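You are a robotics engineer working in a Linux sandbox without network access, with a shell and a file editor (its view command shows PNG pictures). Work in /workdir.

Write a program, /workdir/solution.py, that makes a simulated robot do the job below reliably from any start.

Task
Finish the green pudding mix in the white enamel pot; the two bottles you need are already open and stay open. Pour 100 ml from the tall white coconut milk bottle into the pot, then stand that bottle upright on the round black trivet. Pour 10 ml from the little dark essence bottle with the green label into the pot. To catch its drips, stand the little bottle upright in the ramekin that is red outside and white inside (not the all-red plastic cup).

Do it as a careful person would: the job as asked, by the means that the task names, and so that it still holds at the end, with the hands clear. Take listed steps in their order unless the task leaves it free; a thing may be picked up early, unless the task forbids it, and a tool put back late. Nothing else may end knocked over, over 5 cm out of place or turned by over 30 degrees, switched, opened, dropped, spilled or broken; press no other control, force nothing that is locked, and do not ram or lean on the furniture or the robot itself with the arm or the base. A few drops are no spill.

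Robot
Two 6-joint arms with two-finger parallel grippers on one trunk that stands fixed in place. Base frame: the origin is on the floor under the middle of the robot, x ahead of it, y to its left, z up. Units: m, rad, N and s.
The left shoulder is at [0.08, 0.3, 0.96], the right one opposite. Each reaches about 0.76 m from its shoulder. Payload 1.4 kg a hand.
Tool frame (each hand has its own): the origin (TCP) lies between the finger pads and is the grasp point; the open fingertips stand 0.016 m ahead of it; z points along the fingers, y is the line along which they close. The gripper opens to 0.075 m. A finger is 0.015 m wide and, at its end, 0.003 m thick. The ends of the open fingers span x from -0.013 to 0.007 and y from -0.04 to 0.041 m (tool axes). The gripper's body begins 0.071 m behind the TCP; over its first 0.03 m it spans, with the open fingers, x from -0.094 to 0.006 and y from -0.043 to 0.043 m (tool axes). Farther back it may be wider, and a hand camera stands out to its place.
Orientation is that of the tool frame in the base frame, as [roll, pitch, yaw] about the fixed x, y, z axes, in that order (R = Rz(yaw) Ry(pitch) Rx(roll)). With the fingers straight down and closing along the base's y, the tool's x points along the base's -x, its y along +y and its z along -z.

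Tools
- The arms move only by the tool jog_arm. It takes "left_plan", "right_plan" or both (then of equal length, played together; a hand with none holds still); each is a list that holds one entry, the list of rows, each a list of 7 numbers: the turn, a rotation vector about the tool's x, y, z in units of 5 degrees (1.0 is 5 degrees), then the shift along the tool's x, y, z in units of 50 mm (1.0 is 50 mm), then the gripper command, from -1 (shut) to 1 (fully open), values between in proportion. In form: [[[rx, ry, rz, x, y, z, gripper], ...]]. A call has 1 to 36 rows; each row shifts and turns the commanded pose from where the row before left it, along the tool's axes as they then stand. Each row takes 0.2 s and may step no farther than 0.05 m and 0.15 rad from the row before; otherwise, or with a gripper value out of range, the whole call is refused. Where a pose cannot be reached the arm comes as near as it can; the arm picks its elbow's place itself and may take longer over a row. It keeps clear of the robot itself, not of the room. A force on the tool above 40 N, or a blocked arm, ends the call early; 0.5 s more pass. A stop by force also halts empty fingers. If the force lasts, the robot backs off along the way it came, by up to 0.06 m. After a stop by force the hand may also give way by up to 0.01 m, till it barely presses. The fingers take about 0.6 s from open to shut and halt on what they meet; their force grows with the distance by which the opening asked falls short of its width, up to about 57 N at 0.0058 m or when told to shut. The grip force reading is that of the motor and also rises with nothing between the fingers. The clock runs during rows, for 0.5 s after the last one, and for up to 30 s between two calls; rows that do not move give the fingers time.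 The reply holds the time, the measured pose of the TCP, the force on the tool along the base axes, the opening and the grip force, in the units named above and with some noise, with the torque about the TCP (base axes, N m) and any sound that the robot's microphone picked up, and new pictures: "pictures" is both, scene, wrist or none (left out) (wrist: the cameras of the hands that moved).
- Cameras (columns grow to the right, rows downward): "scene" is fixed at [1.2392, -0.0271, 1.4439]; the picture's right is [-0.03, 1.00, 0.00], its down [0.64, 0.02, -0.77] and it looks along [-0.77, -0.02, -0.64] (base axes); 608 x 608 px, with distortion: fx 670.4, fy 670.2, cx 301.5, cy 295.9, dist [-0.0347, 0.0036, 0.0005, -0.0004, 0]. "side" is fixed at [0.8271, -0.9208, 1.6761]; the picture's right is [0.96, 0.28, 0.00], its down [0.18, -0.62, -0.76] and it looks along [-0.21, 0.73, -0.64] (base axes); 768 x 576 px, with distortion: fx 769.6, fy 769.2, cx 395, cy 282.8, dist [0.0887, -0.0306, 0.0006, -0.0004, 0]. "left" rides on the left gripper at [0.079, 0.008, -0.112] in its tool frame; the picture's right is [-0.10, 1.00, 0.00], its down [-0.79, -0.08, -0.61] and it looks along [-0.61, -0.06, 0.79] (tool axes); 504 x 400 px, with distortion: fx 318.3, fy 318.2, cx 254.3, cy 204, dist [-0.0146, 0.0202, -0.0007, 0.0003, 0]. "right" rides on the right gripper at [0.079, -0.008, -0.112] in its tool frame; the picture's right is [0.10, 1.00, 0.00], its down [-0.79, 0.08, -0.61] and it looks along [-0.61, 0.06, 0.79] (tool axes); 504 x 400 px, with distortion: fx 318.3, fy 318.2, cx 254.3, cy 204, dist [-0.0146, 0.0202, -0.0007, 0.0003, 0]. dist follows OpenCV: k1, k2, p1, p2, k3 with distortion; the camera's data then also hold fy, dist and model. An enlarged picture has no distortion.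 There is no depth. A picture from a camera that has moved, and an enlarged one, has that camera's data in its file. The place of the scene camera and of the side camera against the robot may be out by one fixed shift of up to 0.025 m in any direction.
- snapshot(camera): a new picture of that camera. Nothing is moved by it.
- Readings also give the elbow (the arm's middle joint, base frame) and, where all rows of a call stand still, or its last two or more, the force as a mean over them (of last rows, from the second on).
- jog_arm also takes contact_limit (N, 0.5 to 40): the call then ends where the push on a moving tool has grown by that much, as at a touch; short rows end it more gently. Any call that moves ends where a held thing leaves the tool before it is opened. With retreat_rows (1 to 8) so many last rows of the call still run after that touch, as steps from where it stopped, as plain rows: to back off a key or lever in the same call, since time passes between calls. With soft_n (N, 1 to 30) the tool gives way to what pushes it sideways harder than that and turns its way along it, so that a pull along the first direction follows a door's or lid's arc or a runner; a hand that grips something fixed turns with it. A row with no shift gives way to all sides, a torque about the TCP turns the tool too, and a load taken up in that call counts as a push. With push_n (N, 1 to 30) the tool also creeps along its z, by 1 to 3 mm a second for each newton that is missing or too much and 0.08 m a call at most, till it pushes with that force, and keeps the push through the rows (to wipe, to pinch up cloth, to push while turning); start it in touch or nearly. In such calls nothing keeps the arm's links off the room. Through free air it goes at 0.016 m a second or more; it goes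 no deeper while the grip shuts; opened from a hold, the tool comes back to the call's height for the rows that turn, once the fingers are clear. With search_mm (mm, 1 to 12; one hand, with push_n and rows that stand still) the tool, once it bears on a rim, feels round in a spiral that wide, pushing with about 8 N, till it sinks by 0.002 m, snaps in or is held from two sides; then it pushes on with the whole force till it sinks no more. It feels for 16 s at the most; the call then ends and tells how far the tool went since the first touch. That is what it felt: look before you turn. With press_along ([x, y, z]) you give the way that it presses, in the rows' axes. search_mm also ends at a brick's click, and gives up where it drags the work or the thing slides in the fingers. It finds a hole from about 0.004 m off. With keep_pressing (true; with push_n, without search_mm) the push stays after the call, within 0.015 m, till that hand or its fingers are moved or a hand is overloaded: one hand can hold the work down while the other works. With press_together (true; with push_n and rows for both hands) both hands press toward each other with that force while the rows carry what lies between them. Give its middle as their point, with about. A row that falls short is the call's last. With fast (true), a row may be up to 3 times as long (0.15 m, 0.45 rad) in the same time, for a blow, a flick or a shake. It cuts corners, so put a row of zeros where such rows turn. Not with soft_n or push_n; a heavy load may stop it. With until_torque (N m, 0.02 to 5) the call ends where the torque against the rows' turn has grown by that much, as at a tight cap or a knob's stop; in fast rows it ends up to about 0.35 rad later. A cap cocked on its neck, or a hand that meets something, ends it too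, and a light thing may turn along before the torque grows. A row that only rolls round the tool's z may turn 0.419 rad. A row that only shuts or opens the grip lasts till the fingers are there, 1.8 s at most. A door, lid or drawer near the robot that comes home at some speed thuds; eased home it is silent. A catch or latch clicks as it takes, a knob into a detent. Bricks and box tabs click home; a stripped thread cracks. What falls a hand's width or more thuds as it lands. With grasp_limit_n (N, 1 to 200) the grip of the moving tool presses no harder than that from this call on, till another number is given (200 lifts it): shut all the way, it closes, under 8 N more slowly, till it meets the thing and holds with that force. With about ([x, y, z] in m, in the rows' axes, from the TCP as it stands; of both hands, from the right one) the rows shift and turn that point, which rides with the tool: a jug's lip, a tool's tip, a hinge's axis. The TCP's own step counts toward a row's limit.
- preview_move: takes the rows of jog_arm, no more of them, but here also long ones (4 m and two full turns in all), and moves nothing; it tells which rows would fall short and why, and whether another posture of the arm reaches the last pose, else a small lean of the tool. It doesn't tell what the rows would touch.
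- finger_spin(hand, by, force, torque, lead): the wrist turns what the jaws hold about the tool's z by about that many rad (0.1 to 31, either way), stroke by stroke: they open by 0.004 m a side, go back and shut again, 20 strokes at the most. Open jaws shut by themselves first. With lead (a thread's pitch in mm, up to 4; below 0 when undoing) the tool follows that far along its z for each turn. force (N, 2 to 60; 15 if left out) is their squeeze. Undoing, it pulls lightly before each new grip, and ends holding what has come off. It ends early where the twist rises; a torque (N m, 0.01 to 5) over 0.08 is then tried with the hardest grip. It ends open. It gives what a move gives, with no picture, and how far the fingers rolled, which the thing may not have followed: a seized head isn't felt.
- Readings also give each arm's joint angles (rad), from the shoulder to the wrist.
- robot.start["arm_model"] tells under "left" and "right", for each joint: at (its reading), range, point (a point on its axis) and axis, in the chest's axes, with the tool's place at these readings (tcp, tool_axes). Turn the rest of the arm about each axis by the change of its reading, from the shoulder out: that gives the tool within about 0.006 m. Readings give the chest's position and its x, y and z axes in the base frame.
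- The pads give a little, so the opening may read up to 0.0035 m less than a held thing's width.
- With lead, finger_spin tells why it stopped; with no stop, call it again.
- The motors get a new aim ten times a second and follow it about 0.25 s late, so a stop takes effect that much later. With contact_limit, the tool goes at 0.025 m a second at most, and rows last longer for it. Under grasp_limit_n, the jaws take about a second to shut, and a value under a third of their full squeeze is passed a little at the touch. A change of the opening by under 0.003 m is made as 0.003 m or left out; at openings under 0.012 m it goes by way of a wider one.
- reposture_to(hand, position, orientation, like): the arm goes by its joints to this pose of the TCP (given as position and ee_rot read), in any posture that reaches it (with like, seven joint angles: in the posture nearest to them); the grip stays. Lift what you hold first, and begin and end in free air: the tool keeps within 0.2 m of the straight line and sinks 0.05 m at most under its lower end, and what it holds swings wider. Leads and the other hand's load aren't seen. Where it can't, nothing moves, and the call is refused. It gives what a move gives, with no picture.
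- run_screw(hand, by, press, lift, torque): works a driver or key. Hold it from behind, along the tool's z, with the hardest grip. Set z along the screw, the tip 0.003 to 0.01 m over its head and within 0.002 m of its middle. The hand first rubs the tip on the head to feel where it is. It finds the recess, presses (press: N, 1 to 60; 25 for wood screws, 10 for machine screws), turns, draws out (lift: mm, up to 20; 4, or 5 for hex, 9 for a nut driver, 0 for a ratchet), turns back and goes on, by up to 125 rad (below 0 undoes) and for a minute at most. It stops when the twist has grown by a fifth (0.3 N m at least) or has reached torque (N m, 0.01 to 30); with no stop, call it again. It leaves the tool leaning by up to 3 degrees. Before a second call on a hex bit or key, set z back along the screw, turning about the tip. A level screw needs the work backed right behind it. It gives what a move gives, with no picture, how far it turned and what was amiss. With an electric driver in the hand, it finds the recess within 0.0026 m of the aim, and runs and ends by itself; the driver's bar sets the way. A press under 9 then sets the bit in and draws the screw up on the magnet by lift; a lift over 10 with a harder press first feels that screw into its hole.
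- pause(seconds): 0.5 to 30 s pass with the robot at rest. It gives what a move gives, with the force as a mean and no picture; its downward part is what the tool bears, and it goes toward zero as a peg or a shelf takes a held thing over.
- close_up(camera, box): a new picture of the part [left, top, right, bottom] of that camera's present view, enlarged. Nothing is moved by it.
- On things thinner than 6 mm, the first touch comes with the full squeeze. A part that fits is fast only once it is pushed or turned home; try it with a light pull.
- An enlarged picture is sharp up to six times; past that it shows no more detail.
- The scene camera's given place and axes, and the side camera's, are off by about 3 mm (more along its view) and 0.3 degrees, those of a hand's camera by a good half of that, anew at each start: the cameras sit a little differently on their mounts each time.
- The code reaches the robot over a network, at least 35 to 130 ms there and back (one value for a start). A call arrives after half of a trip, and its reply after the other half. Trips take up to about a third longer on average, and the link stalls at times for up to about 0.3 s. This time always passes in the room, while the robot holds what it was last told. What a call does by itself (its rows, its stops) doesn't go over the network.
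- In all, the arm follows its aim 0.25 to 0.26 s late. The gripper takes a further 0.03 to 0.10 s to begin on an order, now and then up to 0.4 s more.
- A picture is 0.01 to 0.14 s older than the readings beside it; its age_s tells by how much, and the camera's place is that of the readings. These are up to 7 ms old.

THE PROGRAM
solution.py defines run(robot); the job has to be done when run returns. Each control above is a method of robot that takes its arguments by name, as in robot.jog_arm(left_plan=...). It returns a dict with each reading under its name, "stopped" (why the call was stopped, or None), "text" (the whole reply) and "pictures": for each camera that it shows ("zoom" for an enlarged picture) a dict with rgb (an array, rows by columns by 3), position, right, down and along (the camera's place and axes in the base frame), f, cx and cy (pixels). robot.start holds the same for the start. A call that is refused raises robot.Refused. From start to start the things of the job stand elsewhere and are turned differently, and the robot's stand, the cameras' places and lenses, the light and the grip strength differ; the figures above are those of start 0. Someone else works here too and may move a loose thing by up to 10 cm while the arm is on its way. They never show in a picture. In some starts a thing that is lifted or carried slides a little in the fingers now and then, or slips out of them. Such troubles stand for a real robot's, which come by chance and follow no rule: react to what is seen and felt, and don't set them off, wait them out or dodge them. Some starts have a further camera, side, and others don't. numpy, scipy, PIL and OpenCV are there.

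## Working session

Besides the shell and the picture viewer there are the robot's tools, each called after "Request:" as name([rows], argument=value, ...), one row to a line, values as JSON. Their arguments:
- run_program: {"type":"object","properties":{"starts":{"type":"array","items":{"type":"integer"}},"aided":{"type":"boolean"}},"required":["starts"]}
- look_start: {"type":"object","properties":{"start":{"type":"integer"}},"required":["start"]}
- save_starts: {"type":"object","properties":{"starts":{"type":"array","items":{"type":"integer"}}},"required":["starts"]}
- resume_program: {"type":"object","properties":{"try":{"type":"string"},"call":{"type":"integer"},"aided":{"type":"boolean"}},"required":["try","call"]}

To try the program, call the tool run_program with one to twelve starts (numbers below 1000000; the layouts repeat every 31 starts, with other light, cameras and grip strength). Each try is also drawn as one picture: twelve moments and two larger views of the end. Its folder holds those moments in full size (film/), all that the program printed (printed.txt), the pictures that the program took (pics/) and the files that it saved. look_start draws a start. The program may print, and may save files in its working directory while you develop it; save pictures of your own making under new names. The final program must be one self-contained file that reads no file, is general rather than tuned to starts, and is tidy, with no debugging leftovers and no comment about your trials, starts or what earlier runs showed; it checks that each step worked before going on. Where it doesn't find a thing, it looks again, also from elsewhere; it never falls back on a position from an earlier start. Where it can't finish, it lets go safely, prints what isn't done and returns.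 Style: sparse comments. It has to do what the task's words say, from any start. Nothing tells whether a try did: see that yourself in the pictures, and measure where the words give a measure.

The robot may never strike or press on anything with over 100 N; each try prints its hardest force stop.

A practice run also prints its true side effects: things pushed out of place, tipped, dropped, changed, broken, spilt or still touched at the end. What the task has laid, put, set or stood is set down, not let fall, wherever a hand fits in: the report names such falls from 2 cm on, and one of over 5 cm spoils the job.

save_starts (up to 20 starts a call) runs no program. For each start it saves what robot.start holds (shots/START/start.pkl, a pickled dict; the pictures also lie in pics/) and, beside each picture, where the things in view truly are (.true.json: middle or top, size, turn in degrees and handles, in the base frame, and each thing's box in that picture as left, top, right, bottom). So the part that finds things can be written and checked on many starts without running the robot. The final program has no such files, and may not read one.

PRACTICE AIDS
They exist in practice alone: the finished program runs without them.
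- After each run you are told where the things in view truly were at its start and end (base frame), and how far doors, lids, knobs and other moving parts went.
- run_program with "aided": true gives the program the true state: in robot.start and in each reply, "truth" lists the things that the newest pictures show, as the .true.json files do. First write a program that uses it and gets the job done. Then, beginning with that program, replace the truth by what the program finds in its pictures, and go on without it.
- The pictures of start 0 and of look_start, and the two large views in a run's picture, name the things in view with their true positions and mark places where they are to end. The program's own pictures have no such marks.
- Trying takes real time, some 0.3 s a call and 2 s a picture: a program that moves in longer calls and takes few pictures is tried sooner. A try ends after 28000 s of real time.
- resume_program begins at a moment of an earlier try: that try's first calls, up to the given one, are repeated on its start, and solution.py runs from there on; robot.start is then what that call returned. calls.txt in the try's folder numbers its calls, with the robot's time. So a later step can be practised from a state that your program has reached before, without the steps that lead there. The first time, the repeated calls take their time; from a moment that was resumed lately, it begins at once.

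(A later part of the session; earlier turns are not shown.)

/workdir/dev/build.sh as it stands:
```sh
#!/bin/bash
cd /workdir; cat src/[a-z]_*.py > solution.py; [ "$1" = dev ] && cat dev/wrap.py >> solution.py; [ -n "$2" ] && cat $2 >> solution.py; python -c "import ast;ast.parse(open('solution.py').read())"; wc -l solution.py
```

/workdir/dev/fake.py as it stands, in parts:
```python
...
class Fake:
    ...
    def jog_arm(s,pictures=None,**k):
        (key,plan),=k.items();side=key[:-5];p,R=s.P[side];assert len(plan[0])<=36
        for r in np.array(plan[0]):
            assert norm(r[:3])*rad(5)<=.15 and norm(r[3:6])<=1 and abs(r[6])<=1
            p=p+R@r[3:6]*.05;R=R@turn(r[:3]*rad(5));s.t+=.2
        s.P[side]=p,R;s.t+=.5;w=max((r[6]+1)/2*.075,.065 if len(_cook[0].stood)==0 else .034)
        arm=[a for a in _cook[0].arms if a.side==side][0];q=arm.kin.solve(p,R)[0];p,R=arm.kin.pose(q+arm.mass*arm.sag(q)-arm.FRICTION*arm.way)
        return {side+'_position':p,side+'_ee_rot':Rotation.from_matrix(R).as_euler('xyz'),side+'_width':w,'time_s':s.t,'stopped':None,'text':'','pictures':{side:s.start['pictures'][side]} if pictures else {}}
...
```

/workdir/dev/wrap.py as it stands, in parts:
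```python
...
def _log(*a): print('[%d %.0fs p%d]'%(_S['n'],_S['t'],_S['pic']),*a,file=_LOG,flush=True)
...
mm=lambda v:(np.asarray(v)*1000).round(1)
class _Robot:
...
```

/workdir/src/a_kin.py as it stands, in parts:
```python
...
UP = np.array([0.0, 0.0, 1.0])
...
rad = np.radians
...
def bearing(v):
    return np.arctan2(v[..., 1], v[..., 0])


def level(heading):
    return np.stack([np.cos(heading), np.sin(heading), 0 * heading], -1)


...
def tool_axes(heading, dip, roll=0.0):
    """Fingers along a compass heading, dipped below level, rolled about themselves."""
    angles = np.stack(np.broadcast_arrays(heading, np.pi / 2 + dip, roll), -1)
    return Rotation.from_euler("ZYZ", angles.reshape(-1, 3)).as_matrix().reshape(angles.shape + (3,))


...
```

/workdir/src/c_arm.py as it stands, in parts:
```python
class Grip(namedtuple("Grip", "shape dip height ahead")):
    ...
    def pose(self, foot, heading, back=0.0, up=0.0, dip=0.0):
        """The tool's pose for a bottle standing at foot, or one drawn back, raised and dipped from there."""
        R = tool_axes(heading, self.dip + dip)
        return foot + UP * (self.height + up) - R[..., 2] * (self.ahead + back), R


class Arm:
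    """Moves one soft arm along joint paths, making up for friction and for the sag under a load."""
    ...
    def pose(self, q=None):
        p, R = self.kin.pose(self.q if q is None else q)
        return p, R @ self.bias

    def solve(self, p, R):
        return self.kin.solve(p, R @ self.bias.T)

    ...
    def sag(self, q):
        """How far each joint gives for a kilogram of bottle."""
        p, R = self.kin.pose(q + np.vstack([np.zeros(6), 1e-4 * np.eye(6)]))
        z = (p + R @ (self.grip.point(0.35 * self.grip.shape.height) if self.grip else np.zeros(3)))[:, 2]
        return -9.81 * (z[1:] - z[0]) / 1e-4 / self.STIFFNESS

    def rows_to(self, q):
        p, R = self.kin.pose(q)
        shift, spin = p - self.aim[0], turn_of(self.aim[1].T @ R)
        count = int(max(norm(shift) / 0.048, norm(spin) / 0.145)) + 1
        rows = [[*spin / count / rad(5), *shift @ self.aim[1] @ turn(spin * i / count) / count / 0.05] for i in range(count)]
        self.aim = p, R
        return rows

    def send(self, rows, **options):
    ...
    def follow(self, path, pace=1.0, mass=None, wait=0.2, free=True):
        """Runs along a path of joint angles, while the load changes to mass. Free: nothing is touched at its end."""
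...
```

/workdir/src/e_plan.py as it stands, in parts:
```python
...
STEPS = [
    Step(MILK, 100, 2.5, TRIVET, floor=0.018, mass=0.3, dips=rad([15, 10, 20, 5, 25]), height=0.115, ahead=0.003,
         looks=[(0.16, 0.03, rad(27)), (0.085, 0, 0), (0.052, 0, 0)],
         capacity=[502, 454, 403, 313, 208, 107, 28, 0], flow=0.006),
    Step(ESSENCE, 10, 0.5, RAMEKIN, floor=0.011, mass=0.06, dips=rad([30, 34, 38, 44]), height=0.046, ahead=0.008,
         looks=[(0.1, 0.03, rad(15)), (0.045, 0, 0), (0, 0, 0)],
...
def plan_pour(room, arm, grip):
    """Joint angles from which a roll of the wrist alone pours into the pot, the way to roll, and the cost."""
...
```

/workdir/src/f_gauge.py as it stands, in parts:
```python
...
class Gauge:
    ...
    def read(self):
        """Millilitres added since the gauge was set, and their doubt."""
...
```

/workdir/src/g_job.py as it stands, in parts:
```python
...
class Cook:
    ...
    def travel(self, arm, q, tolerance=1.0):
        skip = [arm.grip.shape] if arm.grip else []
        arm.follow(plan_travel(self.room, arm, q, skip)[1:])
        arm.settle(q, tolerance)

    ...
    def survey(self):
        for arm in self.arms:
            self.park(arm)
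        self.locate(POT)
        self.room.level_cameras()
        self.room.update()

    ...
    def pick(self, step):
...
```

```bash
cd /workdir; grep -n -A60 "pour plan" runs/011_start7/log.txt | grep -v "window\|cand" | tail -75 | cut -c1-220; cat runs/011_start7/printed.txt | tail -30; ls runs/011_start7/film
```

```text
57:[32 35s p23] pour plan [ 0.466  0.881  1.406 -0.421  1.452  1.139] 1.0 cost 0.28 hidden 0.12 mouth [-24.6  40.  206. ]
58-[33 39s p23]   follow r {} p [0.631 0.051 0.935] err [ 1.5 -1.5  8.8] dq [ -3.3 -12.4   3.9 -11.8  -1.7  -1.7] trim [ 0.7 12.7 -7.9 12.3  0.9  0.7] q3 1.41
59-[34 40s p23]   follow r {} p [0.629 0.054 0.927] err [-0.   1.2  0.7] dq [ 1.5  1.4 -2.  -3.1 -0.5  1.8] trim [-0.8 11.3 -5.9 15.3  0.9 -1.2] q3 1.40
61-[36 40s p25] find pot True [ 0.691 -0.053  0.76 ] err [-8.  -1.6  0. ] handle 90.0 84.0
62-[37 42s p25]   follow r {} p [0.629 0.056 0.931] err [ 0.   0.4 -0.8] dq [ 0.8  1.2 -6.8 13.6  1.1 -0.4] trim [-1.6 10.   0.9  1.8  0.9 -0.8] q3 1.40
63-[38 43s p25]   follow r {} p [0.629 0.055 0.926] err [ 0.   0.7 -0.7] dq [ 1.2  2.5 -1.9  0.2  1.5  2.7] trim [-2.8  7.5  2.8  1.6  0.9 -3.5] q3 1.40
70-[44 43s p31] GAUGE set 5
71-[45 47s p31]   follow r {'pace': 0.7, 'wait': 2.0, 'mass': np.float64(0.3545292875888514)} p [0.63  0.059 0.933] err [ 0.3  0.1 -0.9] dq [-0.4  2.7 -3.   2.2 -0.8  1.1] trim [-2.5  4.9  5.7 -0.6  0.9 -4.5] q3 1.39
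72-[45 47s p31] roll 73.2 -> 73.28
73-[46 52s p31]   follow r {'wait': 3.0} p [0.629 0.055 0.924] err [-0.1  0.2 -0.7] dq [ 1.1  0.8  0.6 -1.5  2.6 -3.8] trim [-3.6  4.   5.1  0.8  0.9 -0.7] q3 1.39
79-[51 52s p36] GAUGE 0.03 +- 0.19
80-[52 56s p36]   follow r {'pace': 0.7, 'wait': 2.0, 'mass': np.float64(0.3544972228156973)} p [0.631 0.06  0.936] err [ 0.3  0.1 -0.6] dq [ 0.2  2.  -2.2  1.6  0.9  2.1] trim [-3.7  2.1  7.3 -0.8  0.9 -2.8] q3 1.39
81-[52 56s p36] roll 77.8 -> 77.87
82-[53 60s p36]   follow r {'wait': 3.0} p [0.63  0.055 0.923] err [ 0.2 -0.3 -0.6] dq [ 0.1  0.6 -0.8  1.2  2.3 -6.7] trim [-3.9  1.4  8.1 -2.   0.9  4. ] q3 1.39
88-[58 60s p41] GAUGE 0.01 +- 0.18
89-[59 65s p41]   follow r {'pace': 0.7, 'wait': 2.0, 'mass': np.float64(0.35451993770665247)} p [0.632 0.06  0.938] err [ 0.1 -0.6 -0. ] dq [-0.6 -1.1  1.4  1.8  1.1  8. ] trim [-3.3  2.5  6.6 -3.8  0.9 -4. ] q3 1.39
90-[59 65s p41] roll 81.4 -> 81.81
91-[60 69s p41]   follow r {'wait': 3.0} p [0.63  0.055 0.923] err [ 0.2  0.3 -0.4] dq [ 1.4  0.9 -2.1  1.8  4.1 -4.8] trim [-4.7  1.6  8.7 -5.6  0.9  0.8] q3 1.39
97-[65 69s p46] GAUGE -0.04 +- 0.16
98-[66 74s p46]   follow r {'pace': 0.7, 'wait': 2.0, 'mass': np.float64(0.35457087499858625)} p [0.634 0.061 0.941] err [ 0.7 -0.2  0.5] dq [-0.5  1.5 -0.8 -3.7  0.7  5.3] trim [-4.2  0.1  9.5 -1.9  0.9 -4.5] q3 1.39
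99-[66 74s p46] roll 85.1 -> 85.35
100-[67 78s p46]   follow r {'wait': 3.0} p [0.631 0.055 0.925] err [0.7 0.1 1.8] dq [-0.1 -0.2  0.6 -9.3  0.6 -1.9] trim [-4.   0.3  9.   7.4  0.9 -2.6] q3 1.39
106-[72 78s p51] GAUGE 33.30 +- 0.20
107-[73 83s p51]   follow r {'pace': 0.7, 'wait': 2.0, 'mass': np.float64(0.3212331328388762)} p [0.635 0.061 0.944] err [-0.1  0.3 -0.7] dq [ 0.7  0.7 -3.4  7.9  1.1 -0. ] trim [-4.8 -0.4 12.4 -0.6  0.9 -2.6] q3 1.39
108-[73 83s p51] roll 87.4 -> 87.34
109-[74 88s p51]   follow r {'wait': 3.0} p [0.631 0.055 0.926] err [0.1 0.2 1.3] dq [ -0.3  -0.6   3.  -10.3  -1.9  -1.9] trim [-4.5  0.2  9.4  9.7  0.9 -0.6] q3 1.39
115-[79 88s p56] GAUGE 72.49 +- 0.24
116-[80 93s p56]   follow r {'pace': 0.7, 'wait': 2.0, 'mass': np.float64(0.28203774557337385)} p [0.634 0.061 0.944] err [-0.7 -0.2 -1.9] dq [ 0.9 -1.1  1.5  9.3  2.6  2.9] trim [-5.4  1.4  8.   0.4  0.9 -3.5] q3 1.39
117-[80 93s p56] roll 88.0 -> 87.98
--
190:[131 150s p86] pour plan [ 0.501  1.218  0.784 -0.069  1.654 -2.302] 1.0 cost 0.25 hidden 0.29 mouth [  7.7  26.3 176.1]
191-[132 157s p86]   follow l {} p [ 0.739 -0.012  0.959] err [ 1.1  5.5 12. ] dq [  1.3 -16.5 -19.1   2.5  -0.3 257.8] trim [-0.7 10.2 31.5 -3.6 -1.5  5.5] q3 0.76
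192-[133 159s p86]   follow l {} p [ 0.736 -0.009  0.924] err [ -2.2   9.2 -22.9] dq [ -0.9   6.2  28.4 -15.3   0.1 255.4] trim [ 0.2  4.   3.1 -3.6 -1.5  7.8] q3 0.81
193-[134 160s p86]   follow l {} p [ 0.74  -0.011  0.937] err [ 2.   6.6 -9.7] dq [ -1.3  17.9 -29.    9.1  -3.4 255.5] trim [  0.2 -13.9  32.1 -12.7  -1.5   7.8] q3 0.75
194-[135 162s p86]   follow l {} p [ 0.736 -0.01   0.937] err [-1.8  7.6 -9.5] dq [  0.9  -9.8  31.8 -30.4   0.8 255.7] trim [ 0.2 -4.1  0.2 17.7 -1.5  7.6] q3 0.82
196-[137 162s p88] find pot True [ 0.715 -0.054  0.76 ] err [15.8 -2.2  0. ] handle 90.0 84.0
197-[139 171s p88]   follow l {} p [ 0.693 -0.08   0.906] err [-0.4 -0.  -0.1] dq [ 1.  -3.4  8.8 -5.3  3.8 10.4] trim [ 0.2 -0.7 -8.5 23.  -1.5 -2.8] q3 0.82
198-[140 172s p88]   follow l {} p [ 0.693 -0.076  0.901] err [ 0.6  1.1 -0.2] dq [-2.   1.  -3.6  5.3 -1.4  0.2] trim [ 0.2 -1.7 -5.  17.7 -1.5 -3. ] q3 0.82
205-[146 172s p94] GAUGE set 4
206-[147 176s p94]   follow l {'pace': 0.7, 'wait': 2.0, 'mass': np.float64(0.10577248866212434)} p [ 0.694 -0.079  0.907] err [-0.  -0.2 -0.3] dq [ 1.   0.1  1.3 -2.   3.3  0.1] trim [ 0.2 -1.8 -6.3 19.7 -1.5 -3.1] q3 0
207-[147 176s p94] roll 69.5 -> 69.49
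208-[148 180s p94]   follow l {'wait': 3.0} p [ 0.693 -0.076  0.901] err [0.4 0.5 0.4] dq [-0.4  0.2 -2.6  3.2  1.8 -0.2] trim [ 0.2 -1.9 -3.7 16.5 -1.5 -2.9] q3 0.82
213-[152 180s p98] GAUGE -0.58 +- 0.13
214-[153 184s p98]   follow l {'pace': 0.7, 'wait': 2.0, 'mass': np.float64(0.10634832326461836)} p [ 0.696 -0.081  0.913] err [ 0.3 -0.5  1.6] dq [ 0.4 -0.6  0.1 -5.6  0.3 -0.8] trim [ 0.2 -1.3 -3.7 22.1 -1.5 -2.1] q3 0
215-[153 184s p98] roll 73.5 -> 73.70
216-[154 189s p98]   follow l {'wait': 3.0} p [ 0.693 -0.076  0.902] err [-0.4  0.1 -0.7] dq [ 0.2  0.1 -2.4  8.4  0.4  3.4] trim [ 0.2 -1.5 -1.3 13.7 -1.5 -5.5] q3 0.82
221-[158 189s p102] GAUGE -0.40 +- 0.17
222-[159 193s p102]   follow l {'pace': 0.7, 'wait': 2.0, 'mass': np.float64(0.10617013237247123)} p [ 0.696 -0.082  0.917] err [ 0.1 -0.4  1.9] dq [ 1.4 -2.8  3.7 -7.4  3.9 -0.4] trim [ 0.2  1.4 -5.  21.1 -1.5 -5.1] q3 
223-[159 193s p102] roll 76.8 -> 76.92
224-[160 197s p102]   follow l {'wait': 3.0} p [ 0.693 -0.076  0.903] err [-0.5  0.2 -1. ] dq [ 0.6 -1.2  3.4  1.1  2.3 -0.6] trim [ 0.2  2.6 -8.4 20.  -1.5 -4.5] q3 0.82
229-[164 197s p106] GAUGE -0.49 +- 0.18
230-[165 202s p106]   follow l {'pace': 0.7, 'wait': 2.0, 'mass': np.float64(0.10625861291906814)} p [ 0.697 -0.082  0.919] err [ 0.5  0.3 -0. ] dq [-0.   1.4 -2.4  0.7  2.9  0.1] trim [ 0.2  1.2 -6.  19.3 -1.5 -4.6] q3 
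231-[165 202s p106] roll 79.8 -> 79.77
232-[166 207s p106]   follow l {'wait': 3.0} p [ 0.693 -0.076  0.903] err [ 0.1 -0.1  0.4] dq [ 0.8 -0.4  0.2 -0.7  3.  -0.3] trim [ 0.2  1.6 -6.2 20.1 -1.5 -4.3] q3 0.82
237-[170 207s p110] GAUGE -0.43 +- 0.17
238-[171 211s p110]   follow l {'pace': 0.7, 'wait': 2.0, 'mass': np.float64(0.10620619692448068)} p [ 0.698 -0.082  0.922] err [ 0.2 -0.2 -0. ] dq [ 0.6  1.8 -4.6  3.5  2.  -2.5] trim [ 0.2 -0.2 -1.6 16.6 -1.5 -1.8] q3 
239-[171 211s p110] roll 82.4 -> 82.19
240-[172 216s p110]   follow l {'wait': 3.0} p [ 0.694 -0.077  0.905] err [ 0.1 -0.2  1.4] dq [ 0.5 -2.9  4.9 -7.1  1.6  0.8] trim [ 0.2  2.7 -6.5 23.7 -1.5 -2.6] q3 0.82
245-[176 216s p114] GAUGE -0.53 +- 0.17
246-[177 221s p114]   follow l {'pace': 0.7, 'wait': 2.0, 'mass': np.float64(0.1063070785774522)} p [ 0.699 -0.082  0.925] err [-0.2  0.4 -0.3] dq [-0.2 -1.4  0.1  4.9  1.  -1.4] trim [ 0.2  4.1 -6.6 18.7 -1.5 -1.2] q3 0
247-[177 221s p114] roll 84.8 -> 84.57
248-[178 226s p114]   follow l {'wait': 3.0} p [ 0.693 -0.077  0.904] err [ 0.1 -0.3 -0.1] dq [ 1.1  0.9 -0.5 -1.1  3.7  2.6] trim [ 0.2  3.2 -6.1 19.8 -1.5 -3.8] q3 0.82
Not finished: no more runs out of the essence bottle
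poured [101.0, -0.5] stood 1 t 335.5 pics 158
00_0s.png
01_10s.png
02_32s.png
03_40s.png
04_88s.png
05_108s.png
06_129s.png
07_147s.png
08_180s.png
09_236s.png
10_319s.png
11_336s.png
```

View /workdir/runs/011_start7/film.png

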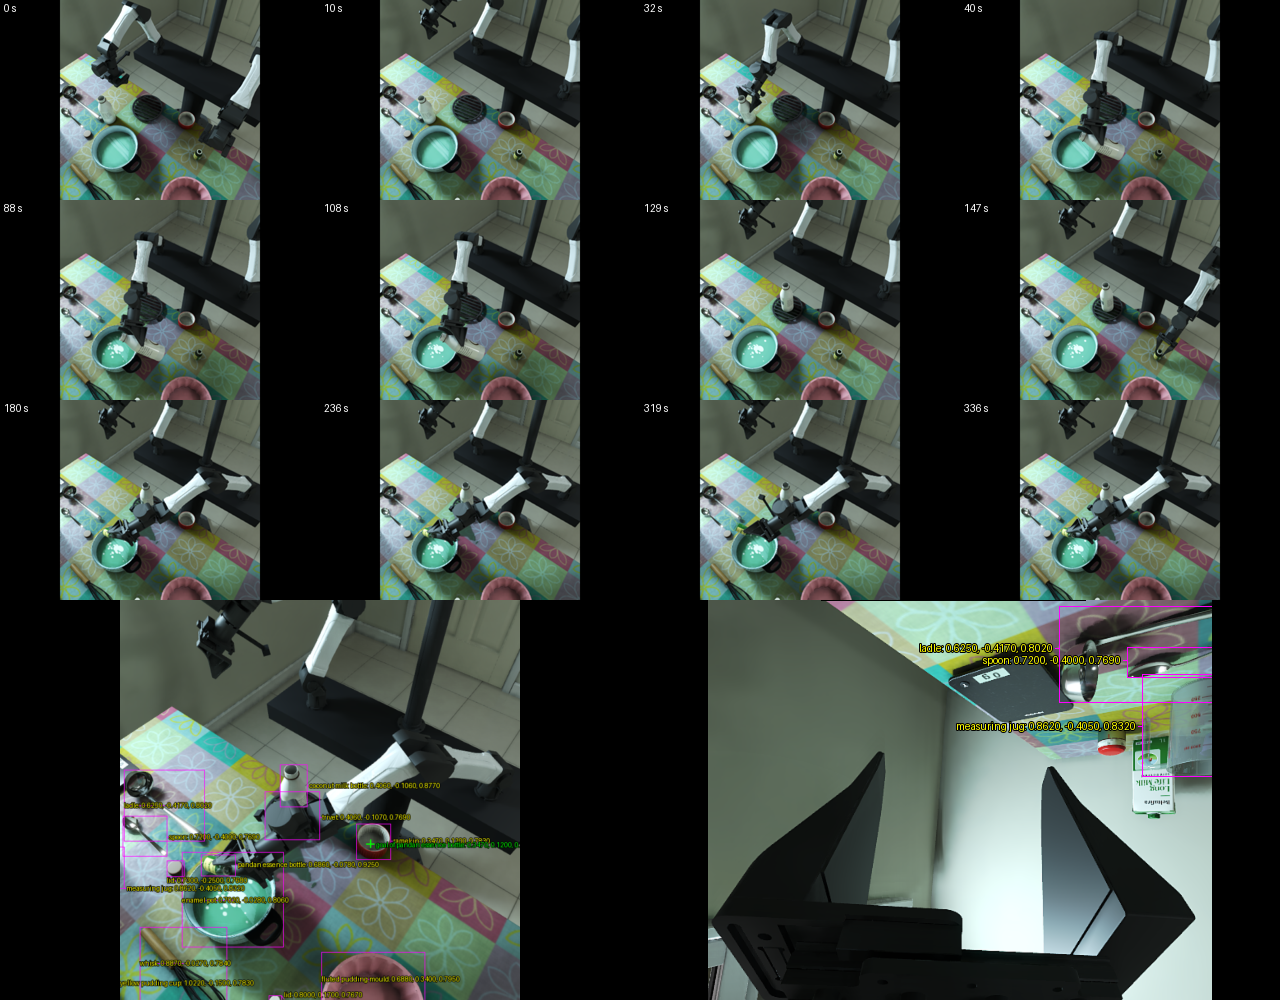

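```bash
cd /workdir; for s in 0 3 13 14; do echo == $s; grep -h "pour plan\|grasp\|held\|weigh\|set_down\|!!\|choose\|shift" runs/011_start$s/log.txt | cut -c1-170; done; echo; grep -h "roll\|GAUGE" runs/011_start0/log.txt | tail -18
```

```text
== 0
[12 7s p14] choose right 10.0
[16 19s p17] shift [-20.2   8.7   0. ]
[28 35s p20] grasp True (np.float64(9.5), array([117.9,   2. ]))
[29 35s p21] held grasp milk bottle centre err(tool) [ 5.6 -6.5  3.7] tilt 0 0.5 w 0.0663
[30 36s p21] !! stopped in row 5 (right hand): the held thing left the tool; the commanded pose is now the measured one []
[37 41s p25] choose right 15.0
[41 48s p28] shift [ 1.3 -3.9  0. ]
[52 63s p31] grasp True (np.float64(14.9), array([114.8,   2.9]))
[53 63s p32] held grasp milk bottle centre err(tool) [20.  -7.8 -9.6] tilt 1 0.1 w 0.0647
[54 64s p32] weigh 0.257 [ -2.1  -4.7 -10.3   2.6  -6.9  -5. ]
[55 66s p32] weigh 0.251 [-2.1 -9.6 -9.3  3.5 -9.7 -5. ]
[56 66s p33] held lifted milk bottle centre err(tool) [23.  -6.1 -8.1] tilt 1 0.2 w 0.0647
[58 66s p35] pour plan [ 0.535  1.308  0.622 -0.134  1.27   1.06 ] 1.0 cost 0.30 hidden 0.01 mouth [-36.6  10.7 206.3]
[137 153s p92] held poured milk bottle centre err(tool) [ 12.7 -16.2 -13.9] tilt 60 61.6 w 0.0644
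[149 169s p96] set_down True
[156 173s p102] choose right 30.0
[160 184s p105] shift [5.1 7.6 0. ]
[173 200s p109] grasp True (np.float64(29.9), array([45.6,  8.4]))
[174 200s p110] held grasp essence bottle centre err(tool) [  3.4 -12.1  -3.8] tilt 0 0.0 w 0.0333
[175 202s p110] !! stopped in row 5 (right hand): the held thing left the tool; the commanded pose is now the measured one []
[182 207s p114] choose right 34.0
[186 213s p117] shift [-0.9  0.7  0. ]
[194 224s p119] grasp True (np.float64(34.0), array([46.9,  7.7]))
[195 224s p120] held grasp essence bottle centre err(tool) [  4.9 -12.5  -4.9] tilt 0 0.3 w 0.0333
[196 225s p120] !! stopped in row 5 (right hand): the held thing left the tool; the commanded pose is now the measured one []
[203 230s p124] choose right 30.0
[207 236s p127] shift [ 0.8 -0.2  0. ]
[219 252s p129] grasp True (np.float64(29.6), array([49. ,  5.6]))
[220 252s p130] held grasp essence bottle centre err(tool) [  3.1 -11.1  -5.6] tilt 0 0.1 w 0.0333
[221 253s p130] weigh 0.117 [ 1.1 -4.3  8.5 -0.4  4.2  3.7]
[222 255s p130] weigh 0.083 [ 1.1 -4.6 -5.9  2.1  4.3  3.7]
[223 255s p131] held lifted essence bottle centre err(tool) [  3.1 -10.1  -4.3] tilt 0 0.2 w 0.0333
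[225 255s p133] pour plan [ 0.542  1.313  0.638 -0.17   1.687  1.157] 1.0 cost 0.33 hidden 0.12 mouth [-33.3   3.7 172.4]
[320 362s p202] held poured essence bottle centre err(tool) [-12.3 -15.8   2. ] tilt 61 61.9 w 0.0333
[331 378s p206] set_down True
== 3
[12 7s p14] choose right 15.0
[16 19s p17] shift [-3.2 18.9  0. ]
[30 38s p20] grasp True (np.float64(14.6), array([114.4,   2.8]))
[31 38s p21] held grasp milk bottle centre err(tool) [16.9 -0.7  1.7] tilt 0 0.2 w 0.066
[32 40s p21] weigh 0.313 [ -2.3   2.9 -11.4   1.   -2.8  -2.8]
[33 42s p21] weigh 0.232 [-1.5 -8.2 -9.9  3.6 -2.1 -2.8]
[34 42s p22] held lifted milk bottle centre err(tool) [18.  -2.1  2.6] tilt 1 1.3 w 0.066
[36 42s p24] pour plan [ 0.757  1.24   0.77  -0.225  1.659  1.128] 1.0 cost 0.25 hidden 0.05 mouth [-18.8  35.5 204.4]
[113 129s p81] held poured milk bottle centre err(tool) [  9.3 -16.5   2.7] tilt 61 61.8 w 0.066
[124 145s p85] set_down True
[131 149s p91] choose left 30.0
[135 158s p94] shift [19.9 -9.2 -0. ]
[146 173s p97] grasp True (np.float64(29.8), array([46.2,  7.6]))
[147 173s p98] held grasp essence bottle centre err(tool) [-11.4  -1.6 -14.9] tilt 0 0.1 w 0.0334
[148 175s p98] weigh 0.130 [ 4.6  5.   1.1 -1.2  3.6  4. ]
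[149 176s p98] weigh 0.101 [ 4.6 -5.5 11.7 -1.2  3.5  4. ]
[150 176s p99] held lifted essence bottle centre err(tool) [ -9.3  -3.2 -14.7] tilt 0 0.5 w 0.0334
[152 176s p101] pour plan [ 0.227  0.745  1.562 -0.233  1.392  2.261] -1.0 cost 0.18 hidden 0.19 mouth [ -1.2 -12.  176.5]
[204 254s p134] held poured essence bottle centre err(tool) [ -8.    4.  -16.2] tilt 63 61.9 w 0.0332
[216 272s p138] set_down True
== 13
[12 7s p14] choose right 5.0
[16 19s p17] shift [ -4.6 -12.6   0. ]
[25 32s p19] grasp True (np.float64(5.1), array([115.1,   7.7]))
[26 32s p20] held grasp milk bottle centre err(tool) [10.2 -0.8 -9.3] tilt 0 0.1 w 0.0655
[27 34s p20] weigh 0.241 [  0.6 -14.8  -7.9   5.2  -1.2  -1.2]
[28 36s p20] weigh 0.266 [ 0.6 -9.  -4.2  2.8 -5.4 -1.3]
[29 36s p21] held lifted milk bottle centre err(tool) [13.  -3.  -8.9] tilt 0 0.2 w 0.0655
[31 36s p23] pour plan [ 0.545  1.39   0.628 -0.422  1.969 -1.056] -1.0 cost 0.65 hidden 0.12 mouth [-41.2 -46.8 207.1]
[93 109s p67] held poured milk bottle centre err(tool) [ 9.8  2.7 -8.6] tilt 62 61.6 w 0.0655
[105 124s p71] set_down True
[112 128s p77] choose left 34.0
[116 138s p80] shift [ 0.8 10.2 -0. ]
[125 150s p82] grasp True (np.float64(33.8), array([49.1,  6.8]))
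[126 150s p83] held grasp essence bottle centre err(tool) [-16.2  -7.8 -13.9] tilt 0 0.0 w 0.0331
[127 151s p83] weigh 0.093 [ 2.8  2.9 -6.5  0.8  5.9 -1.1]
[128 153s p83] weigh 0.106 [ 2.8  4.6  4.8 -1.4  5.8  1.9]
[129 153s p84] held lifted essence bottle centre err(tool) [-15.7  -6.6 -14. ] tilt 0 0.4 w 0.0331
[131 153s p86] pour plan [ 0.313  1.192  0.712  0.061  1.718 -2.282] 1.0 cost 0.33 hidden 0.34 mouth [ -0.7 -11.8 201.9]
== 14
[12 7s p14] choose right 15.0
[16 19s p17] shift [-17.6  -3.3   0. ]
[27 35s p19] grasp True (np.float64(14.4), array([119.1,   1.4]))
[28 35s p20] held grasp milk bottle centre err(tool) [22.7 -3.3  7.8] tilt 1 0.1 w 0.0668
[29 37s p20] weigh 0.292 [ 1.5 -8.3 -3.   2.6  1.3  1. ]
[30 39s p20] weigh 0.257 [  2.2 -13.2  -3.    3.8   3.9   1.1]
[31 39s p21] held lifted milk bottle centre err(tool) [25.4 -4.   8.1] tilt 1 0.5 w 0.0668
[33 39s p23] pour plan [ 0.674  1.375  0.68  -0.538  1.561  1.075] 1.0 cost 0.38 hidden 0.00 mouth [-38.5  22.4 219.8]
[36 46s p23] !! stopped in row 3 (right hand): the arm was blocked; the commanded pose is now the measured one []

[248 279s p147] roll 73.5 -> 74.20
[255 283s p153] GAUGE -0.12 +- 0.09
[256 287s p153] roll 77.4 -> 77.38
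[263 292s p159] GAUGE -0.03 +- 0.08
[264 296s p159] roll 80.3 -> 80.44
[271 301s p165] GAUGE -0.06 +- 0.11
[272 306s p165] roll 83.1 -> 83.49
[279 310s p171] GAUGE -0.03 +- 0.08
[280 315s p171] roll 86.3 -> 86.08
[287 320s p177] GAUGE -0.12 +- 0.10
[288 325s p177] roll 89.1 -> 89.11
[295 330s p183] GAUGE 1.06 +- 0.09
[296 336s p183] roll 92.1 -> 92.13
[303 341s p189] GAUGE 4.62 +- 0.15
[304 346s p189] roll 94.7 -> 94.67
[311 351s p195] GAUGE 8.07 +- 0.14
[312 357s p195] roll 97.5 -> 97.59
[319 362s p201] GAUGE 12.77 +- 0.15
```

```bash
cd /workdir; for s in 0 3 7 13 14; do echo == $s; grep -h -B1 "\] look" runs/011_start$s/log.txt | grep -v "^--" | sed 's/err \[[^]]*\] dq.*q3/q3/; s/{[^}]*}//' | grep -v "find\|cand" | paste - - | sed 's/\[[0-9]* [0-9]*s p[0-9]*\]//g; s/bottle True score//; s/  */ /g' | cut -c1-190; done
```

```text
== 0
 look milk 0.41 tool [112.2 15.8 231.1] err [-5.3 3.4 6.1] bias [-0.1 1.1 0.2]	 follow r p [ 0.617 -0.141 0.897] q3 2.00
 look milk 0.40 tool [114.6 -1.4 109.8] err [-3.6 0.4 4.7] bias [0.4 1.1 0.1]	 follow r p [ 0.651 -0.133 0.891] q3 1.82
 look milk 0.37 tool [114.3 3.4 73.9] err [-4.1 4.3 5.6] bias [-0.4 1. -0.2]	 follow r p [ 0.65 -0.13 0.89] q3 1.82
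 look milk 0.36 tool [112.8 1. 74.5] err [-4.4 5.6 6.1] bias [-0.7 1. -0.3]	 look milk bottle True score 0.41 tool [ 94.8 -4.8 256. ] err [-4.6 0.6 7. ] bias [-0.2 1.2 0.3]
 follow r p [ 0.601 -0.147 0.904] q3 2.04	 look milk 0.40 tool [111.8 1.7 119.8] err [-3.2 2.6 5.4] bias [-0.7 1.1 -0.3]
 follow r p [ 0.635 -0.137 0.897] q3 1.86	 look milk 0.27 tool [101.3 7.1 93.5] err [ 9.7 14.2 16.7] bias [-1.8 0.3 -0.7]
 follow r p [ 0.646 -0.127 0.907] q3 1.76	 look milk 0.24 tool [111.2 0.8 86. ] err [10.7 15.1 17.9] bias [-2.6 -0.6 -1.1]
 look essence 0.56 tool [ 29.2 0.8 161.6] err [-3.2 11.1 9.3] bias [ 0.4 1.5 -0.4]	 follow r p [0.346 0.132 0.842] q3 2.10
 look essence 0.50 tool [38.9 -0.1 75.3] err [-3.3 8.7 10.7] bias [ 0.7 1.2 -0.1]	 follow r p [0.368 0.167 0.822] q3 1.90
 look essence 0.52 tool [41.1 3. 30.2] err [-7. 11. 11.] bias [-0.6 1.1 -1. ]	 follow r p [0.362 0.168 0.82 ] q3 1.90
 look essence 0.48 tool [39.1 -2.3 30.1] err [-7.3 10.6 11.3] bias [-0.9 1.2 -1.1]	 follow r p [0.364 0.167 0.82 ] q3 1.90
 look essence 0.50 tool [38.8 -0.5 30.8] err [-6.9 10.4 11. ] bias [-0.9 1.2 -1.1]	 look essence bottle True score 0.59 tool [ 46.9 2.8 159.5] err [-2.3 8.3 9.4] bias [ 0.2 1.4 -0.2]
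 follow r p [0.345 0.127 0.845] q3 2.05	 look essence 0.52 tool [36.5 2.9 79.8] err [-4.6 9.8 10.1] bias [-0.5 1.4 -0.9]
 follow r p [0.364 0.163 0.822] q3 1.86	 look essence 0.54 tool [39.1 1.3 32.4] err [-6. 11.2 11.4] bias [-1.5 1. -1.7]
 look essence 0.61 tool [ 48.3 3.2 155.4] err [-1.5 8.3 9.7] bias [ 0.5 1.3 -0.5]	 follow r p [0.333 0.111 0.835] q3 2.19
 look essence 0.51 tool [27. 1.6 79.7] err [-5. 11.6 10.6] bias [-0.5 1.2 -0.9]	 follow r p [0.355 0.15 0.819] q3 2.00
 look essence 0.49 tool [37.8 -0.8 31.6] err [-4.4 10.3 9.9] bias [-0.5 1.2 -0.9]	
== 3
 look milk 0.38 tool [103.9 17.6 252.7] err [-3.8 4.1 9.4] bias [-0.3 1.1 0.3]	 follow r p [ 0.633 -0.104 0.905] q3 1.78
 look milk 0.32 tool [ 95.5 1.8 130.6] err [14.1 6.4 20.7] bias [-0.5 0.4 0.1]	 follow r p [ 0.681 -0.097 0.909] q3 1.48
 look milk 0.26 tool [112. -3.6 79.3] err [ 9.7 2.8 20.6] bias [ 0.4 -0.3 0.4]	 follow r p [ 0.678 -0.101 0.912] q3 1.50
 look milk 0.33 tool [118.4 0. 79.4] err [ 2.4 1.7 16.8] bias [ 0.5 -0.2 0.5]	 look essence bottle True score 0.51 tool [ 53.7 8.5 182.8] err [ 8. -3.2 -8.6] bias [-0.4 -2. 0.5]
 follow l p [0.366 0.113 0.827] q3 2.75	 look essence 0.46 tool [45.9 1.7 68.7] err [ 6.7 -1.3 -7.1] bias [-0.6 -2. 0.4]
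 follow l p [0.391 0.097 0.803] q3 2.64	 look essence 0.46 tool [39.6 -3.2 32. ] err [ 5.9 -3.4 -7.6] bias [-0. -1.9 0.8]
 follow l p [0.39 0.095 0.802] q3 2.63	 look essence 0.49 tool [38.1 -1.7 31.8] err [ 5.9 -3.9 -7.3] bias [ 0.2 -1.9 0.9]
== 7
 look milk 0.47 tool [108.7 21.5 245.6] err [-4.3 -0.8 5.5] bias [ 1.2 1. -1.3]	 follow r p [ 0.5 -0.241 0.902] q3 2.56
 look milk 0.50 tool [109.6 0.8 120.9] err [-3.2 2. 4.2] bias [ 0.1 0.9 -2.6]	 follow r p [ 0.533 -0.233 0.891] q3 2.43
 look milk 0.51 tool [109.9 -1.4 85. ] err [-3.3 1.6 3.6] bias [ 0.1 0.9 -2.7]	 look essence bottle True score 0.60 tool [ 56.6 11.4 197. ] err [ 13.1 2.7 -26.7] bias [ 0.9 -2.5 -0.8]
 follow l p [0.443 0.276 0.807] q3 2.59	 look essence 0.47 tool [28.7 -1.3 76.1] err [ 16.2 0.6 -18.4] bias [ 1.2 -3.7 -1.1]
 follow l p [0.482 0.27 0.79 ] q3 2.42	 look essence 0.53 tool [40.5 0.5 24.9] err [ 4.8 0.9 -17. ] bias [ 1.6 -3.1 -1.1]
== 13
 look milk 0.36 tool [128.8 -8.4 231.1] err [-0.4 -0.2 1.1] bias [-0. -0.4 0. ]	 follow r p [ 0.704 -0.104 0.886] q3 1.45
 look milk 0.38 tool [116.3 4.6 99.3] err [0.3 4.6 1.1] bias [-1.5 -0.5 -1. ]	 follow r p [ 0.738 -0.098 0.881] q3 1.19
 look milk 0.40 tool [106.7 -1.6 72.1] err [10. 2.7 9.3] bias [-1. -1. -1.1]	 look essence bottle True score 0.55 tool [ 60.8 16.6 170.7] err [ -3.5 10.4 -11.3] bias [ 1.2 -0.3 -1. ]
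 follow l p [0.356 0.118 0.831] q3 2.77	 look essence 0.48 tool [45.7 -0.2 84.6] err [ 4.8 5.3 -13. ] bias [ 1.1 -1.2 -1.2]
 follow l p [0.39 0.098 0.796] q3 2.61	 look essence 0.51 tool [34.4 0.2 33.1] err [ 6.1 5.1 -11.2] bias [ 0.8 -1.8 -1.5]
== 14
 look milk 0.42 tool [ 98. 3.6 236.8] err [-1.7 5. 15.6] bias [ 0.7 2.1 -0.8]	 follow r p [ 0.636 -0.114 0.912] q3 1.81
 look milk 0.34 tool [103. 1.4 115.2] err [-3. 4.1 22.3] bias [ 0.6 1.8 -1.1]	 follow r p [ 0.665 -0.107 0.909] q3 1.65
 look milk 0.31 tool [106.4 1.4 85.5] err [-1.6 5.9 24.9] bias [ 0.2 1.3 -1.3]	
```

```bash
cd /workdir; tail -12 runs/011_start14/log.txt | cut -c1-200; tail -4 runs/011_start14/calls.txt | cut -c1-900; cat runs/011_start14/printed.txt | tail -5
```

```text
[28 35s p20] held grasp milk bottle centre err(tool) [22.7 -3.3  7.8] tilt 1 0.1 w 0.0668
[29 37s p20]   follow r {'pace': 0.5, 'mass': 0.3} p [ 0.706 -0.097  0.939] err [-0.9  0.3 -5.6] dq [ 1.3  6.3  5.4 -4.5  2.1  0.3] trim [ 1.5 -7.6 -2.6  4.3  1.3  1. ] q3 1.33
[29 37s p20] weigh 0.292 [ 1.5 -8.3 -3.   2.6  1.3  1. ]
[30 39s p20]   follow r {'pace': 0.5, 'mass': np.float64(0.2924576918024779)} p [ 0.698 -0.1    0.981] err [1.3 0.3 1.7] dq [-0.7  2.1 -2.1 -9.2 -2.5 -0.4] trim [  2.2 -10.3  -0.9  11.8   3.8   1. ] q
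[30 39s p20] weigh 0.257 [  2.2 -13.2  -3.    3.8   3.9   1.1]
[31 39s p21] held lifted milk bottle centre err(tool) [25.4 -4.   8.1] tilt 1 0.5 w 0.0668
[33 39s p23]   cand pot [('1.69', 0.698, 0.122), ('0.30', 0.725, 0.062), ('0.16', 0.538, -0.032)]
[33 39s p23] find pot True [0.698 0.123 0.76 ] err [-5.8  5.9  0. ] handle 140.0 135.0
[33 39s p23] pour plan [ 0.674  1.375  0.68  -0.538  1.561  1.075] 1.0 cost 0.38 hidden 0.00 mouth [-38.5  22.4 219.8]
[34 43s p23]   follow r {} p [0.632 0.209 0.959] err [-0.2  0.8 16. ] dq [  1.7 -18.1  -1.5  -9.3   2.1 -11.5] trim [ 0.5  4.9 -1.5 13.   1.7 12.6] q3 0.68
[35 45s p23]   follow r {} p [0.633 0.208 0.936] err [ 0.6 -0.7 -6.8] dq [-1.   7.1 -3.1 13.3  1.7  3.7] trim [ 0.5 -2.2 -1.5 -0.2  0.   8.9] q3 0.68
[36 46s p23] !! stopped in row 3 (right hand): the arm was blocked; the commanded pose is now the measured one []
33 39.0 s snapshot
34 43.4 s jog_arm
35 44.6 s jog_arm
36 46.4 s jog_arm
Not finished: stopped in row 3 (right hand): the arm was blocked; the commanded pose is now the measured one
poured [0.0, 0.0] stood 0 t 46.4 pics 23
```

View /workdir/runs/011_start14/film.png

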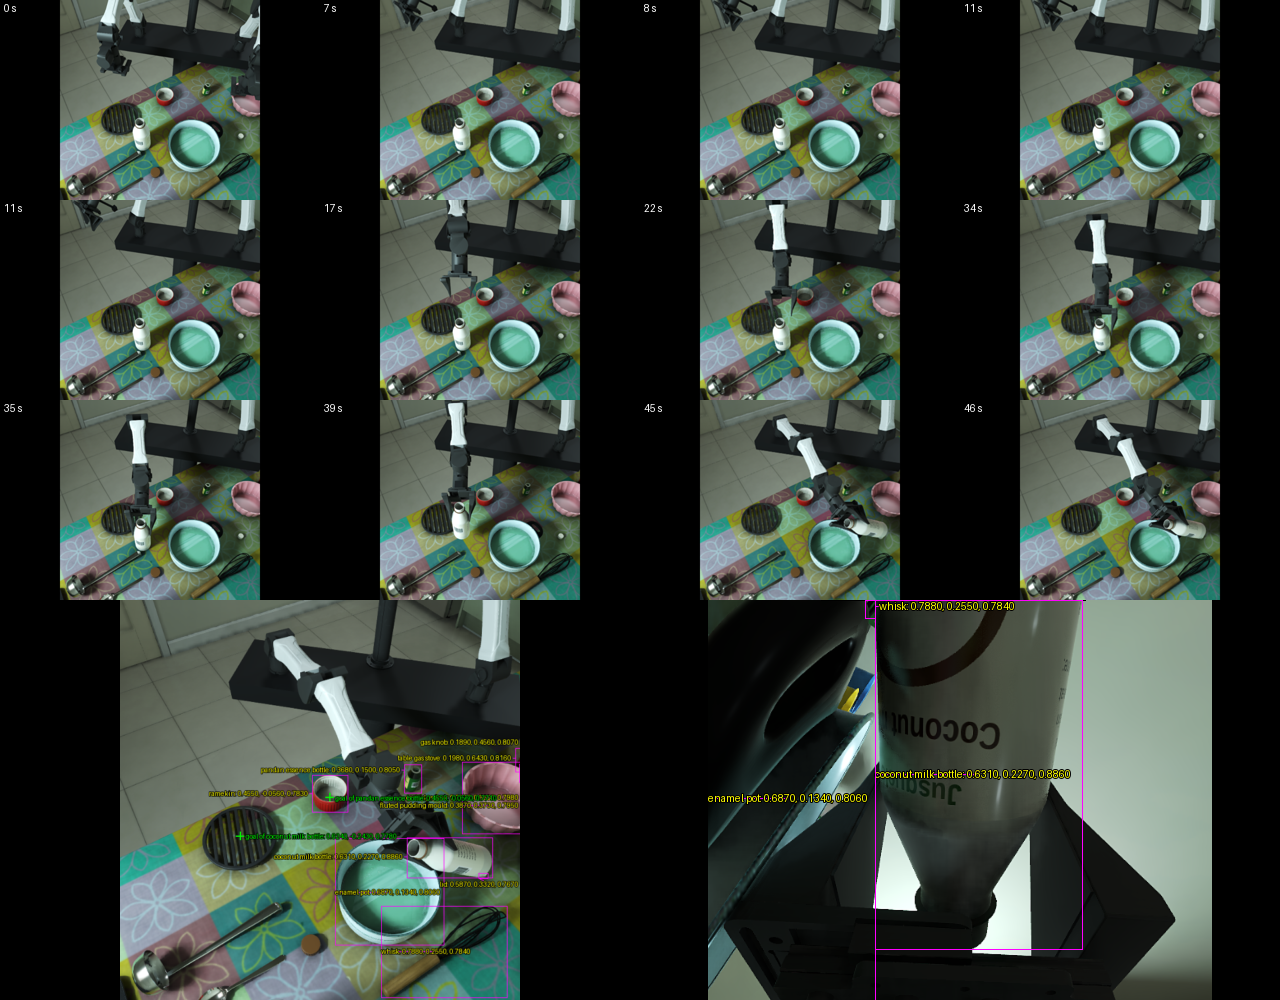

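```bash
cd /workdir
cat > dev/x_settle.py <<'E'

def run(robot):
    import pickle
    rb=_Robot(robot);cook=Cook(rb);D=[]
    send0=Arm.send
    def raw(arm,rows,tag):
        aim=arm.aim
        plan=[[*map(float,r),2*arm.opening/arm.OPEN-1] for r in rows]
        r=rb.jog_arm(**{arm.side+'_plan':[plan]});arm.read(r)
        lag=aim[0]-arm.pose()[0]
        _log('raw',tag,'lag',mm(lag),'z',mm(arm.pose()[0][2]),r['stopped'],'F',r[arm.side+'_wrist_force'])
        if r['stopped']:
            z=arm.pose()[0][2];arm.aim=arm.kin.pose(arm.q)
            for i in range(2):
                r=rb.jog_arm(**{arm.side+'_plan':[[[0.]*6+[-1.]]]});arm.read(r);_log('   after',mm(arm.pose()[0][2]-z),r['stopped'])
            return True
    def small(arm,q0,tag):
        rng=np.random.default_rng(1);F0=Arm.FRICTION.copy()
        for fs,gain,rows in ((1,1,3),(.6,1,3),(.6,.6,3),(.6,.6,6),(.3,.6,3)):
            arm.FRICTION=F0*fs;arm.least=rows;arm.gain=gain;E=[]
            p0,R0=arm.pose(q0)
            for i in range(4):
                q=arm.solve(p0+rng.uniform(-.02,.02,3)*[.5,1,1],R0)[0];e=[]
                for k in range(2):
                    qa=arm.q.copy()
                    try: follow2(arm,q)
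                    except Trouble as t: _log('trouble',t);follow2(arm,q)
                    e.append(arm.pose()[0]-arm.pose(q)[0]);D.append((tag,fs,gain,rows,k,qa,q,arm.q.copy(),arm.last,arm.way.copy(),arm.mass))
                E.append(e)
            E=np.array(E);print(tag,fs,gain,rows,'first',mm(np.sqrt((E[:,0]**2).mean(0))),'second',mm(np.sqrt((E[:,1]**2).mean(0))),file=_LOG,flush=True)
        arm.FRICTION=F0
    def follow2(self,q):
        path=np.vstack([self.q,q]);t=np.linspace(0,1,self.least)[1:];t=t*t*(3-2*t)
        goals=path[0]+t[:,None]*(path[1]-path[0]);rows=[]
        for last,goal in zip([self.q,*goals],goals):
            self.way=np.clip(self.way+(goal-last)/.002,-1,1)
            lead=self.FRICTION*self.way-self.mass*self.sag(goal);aim=goal+lead+self.trim
            rows+=self.rows_to(aim)
        self.last=aim+self.mass*self.sag(goal)
        self.send(rows+[[0.]*6])
        self.trim=self.trim+self.gain*np.where(np.abs(self.way)>.99,aim-lead-self.q-self.trim,0)
    try:
        cook.survey();arm=cook.pick(STEPS[0])
        rest,way,cost=plan_pour(cook.room,arm,arm.grip)
        p,R=arm.pose(rest);q=arm.solve(p+.1*UP-.02*level(bearing(p-arm.kin.base)),R)[0]
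        cook.travel(arm,q);_log('at',arm.q,arm.mass)
        def up(d,n=1):
            s=arm.aim[1].T@UP*d;arm.aim=(arm.aim[0]+UP*d*n,arm.aim[1]);return [[0,0,0,*s/.05]]*n
        for d,n,w in [(-.006,1,0)]*4+[(.006,1,0)]*7+[(-.015,2,1),(.015,2,1),(-.015,2,1),(.03,1,3),(-.015,2,1),(.004,10,1),(-.015,2,1)]:
            if raw(arm,up(d,n)+[[0]*6]*w,(d,n,w)): arm.follow(q);_log('back',mm(arm.pose()[0]-arm.pose(q)[0]))
        small(arm,q,'far')
        o=[a for a in cook.arms if a is not arm][0];h=np.sign(o.kin.base[1])*rad(20)
        q=o.solve(o.kin.base+.42*level(h)+.0*UP,tool_axes(h,rad(30)))[0];cook.travel(o,q)
        small(o,q,'near')
    except Exception: print(_tb.format_exc()[-700:])
    pickle.dump(D,open('d.pkl','wb'))
E
dev/build.sh dev dev/x_settle.py; grep -n "def jog_arm" -A12 dev/fake.py | head -30
```

```text
1230 solution.py
9:    def jog_arm(s,pictures=None,**k):
10-        (key,plan),=k.items();side=key[:-5];p,R=s.P[side];assert len(plan[0])<=36
11-        for r in np.array(plan[0]):
12-            assert norm(r[:3])*rad(5)<=.15 and norm(r[3:6])<=1 and abs(r[6])<=1
13-            p=p+R@r[3:6]*.05;R=R@turn(r[:3]*rad(5));s.t+=.2
14-        s.P[side]=p,R;s.t+=.5;w=max((r[6]+1)/2*.075,.065 if len(_cook[0].stood)==0 else .034)
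15-        arm=[a for a in _cook[0].arms if a.side==side][0];q=arm.kin.solve(p,R)[0];p,R=arm.kin.pose(q+arm.mass*arm.sag(q)-arm.FRICTION*arm.way)
16-        return {side+'_position':p,side+'_ee_rot':Rotation.from_matrix(R).as_euler('xyz'),side+'_width':w,'time_s':s.t,'stopped':None,'text':'','pictures':{side:s.start['pictures'][side]} if pictures else {}}
17-    def snapshot(s,camera): return {'pictures':{camera:s.start['pictures'][camera]},'text':''}
18-    def close_up(s,camera,box):
19-        c=dict(s.start['pictures'][camera]);v=View(c);k=608/(box[2]-box[0]);c.pop('dist');c.pop('fy')
20-        c.update(rgb=cv2.resize(v.rgb[box[1]:box[3],box[0]:box[2]],(608,608),interpolation=cv2.INTER_CUBIC).clip(0,255),f=c['f']*k,cx=(c['cx']+.5-box[0])*k-.5,cy=(c['cy']+.5-box[1])*k-.5)
21-        return {'pictures':{'zoom':c},'text':''}
```

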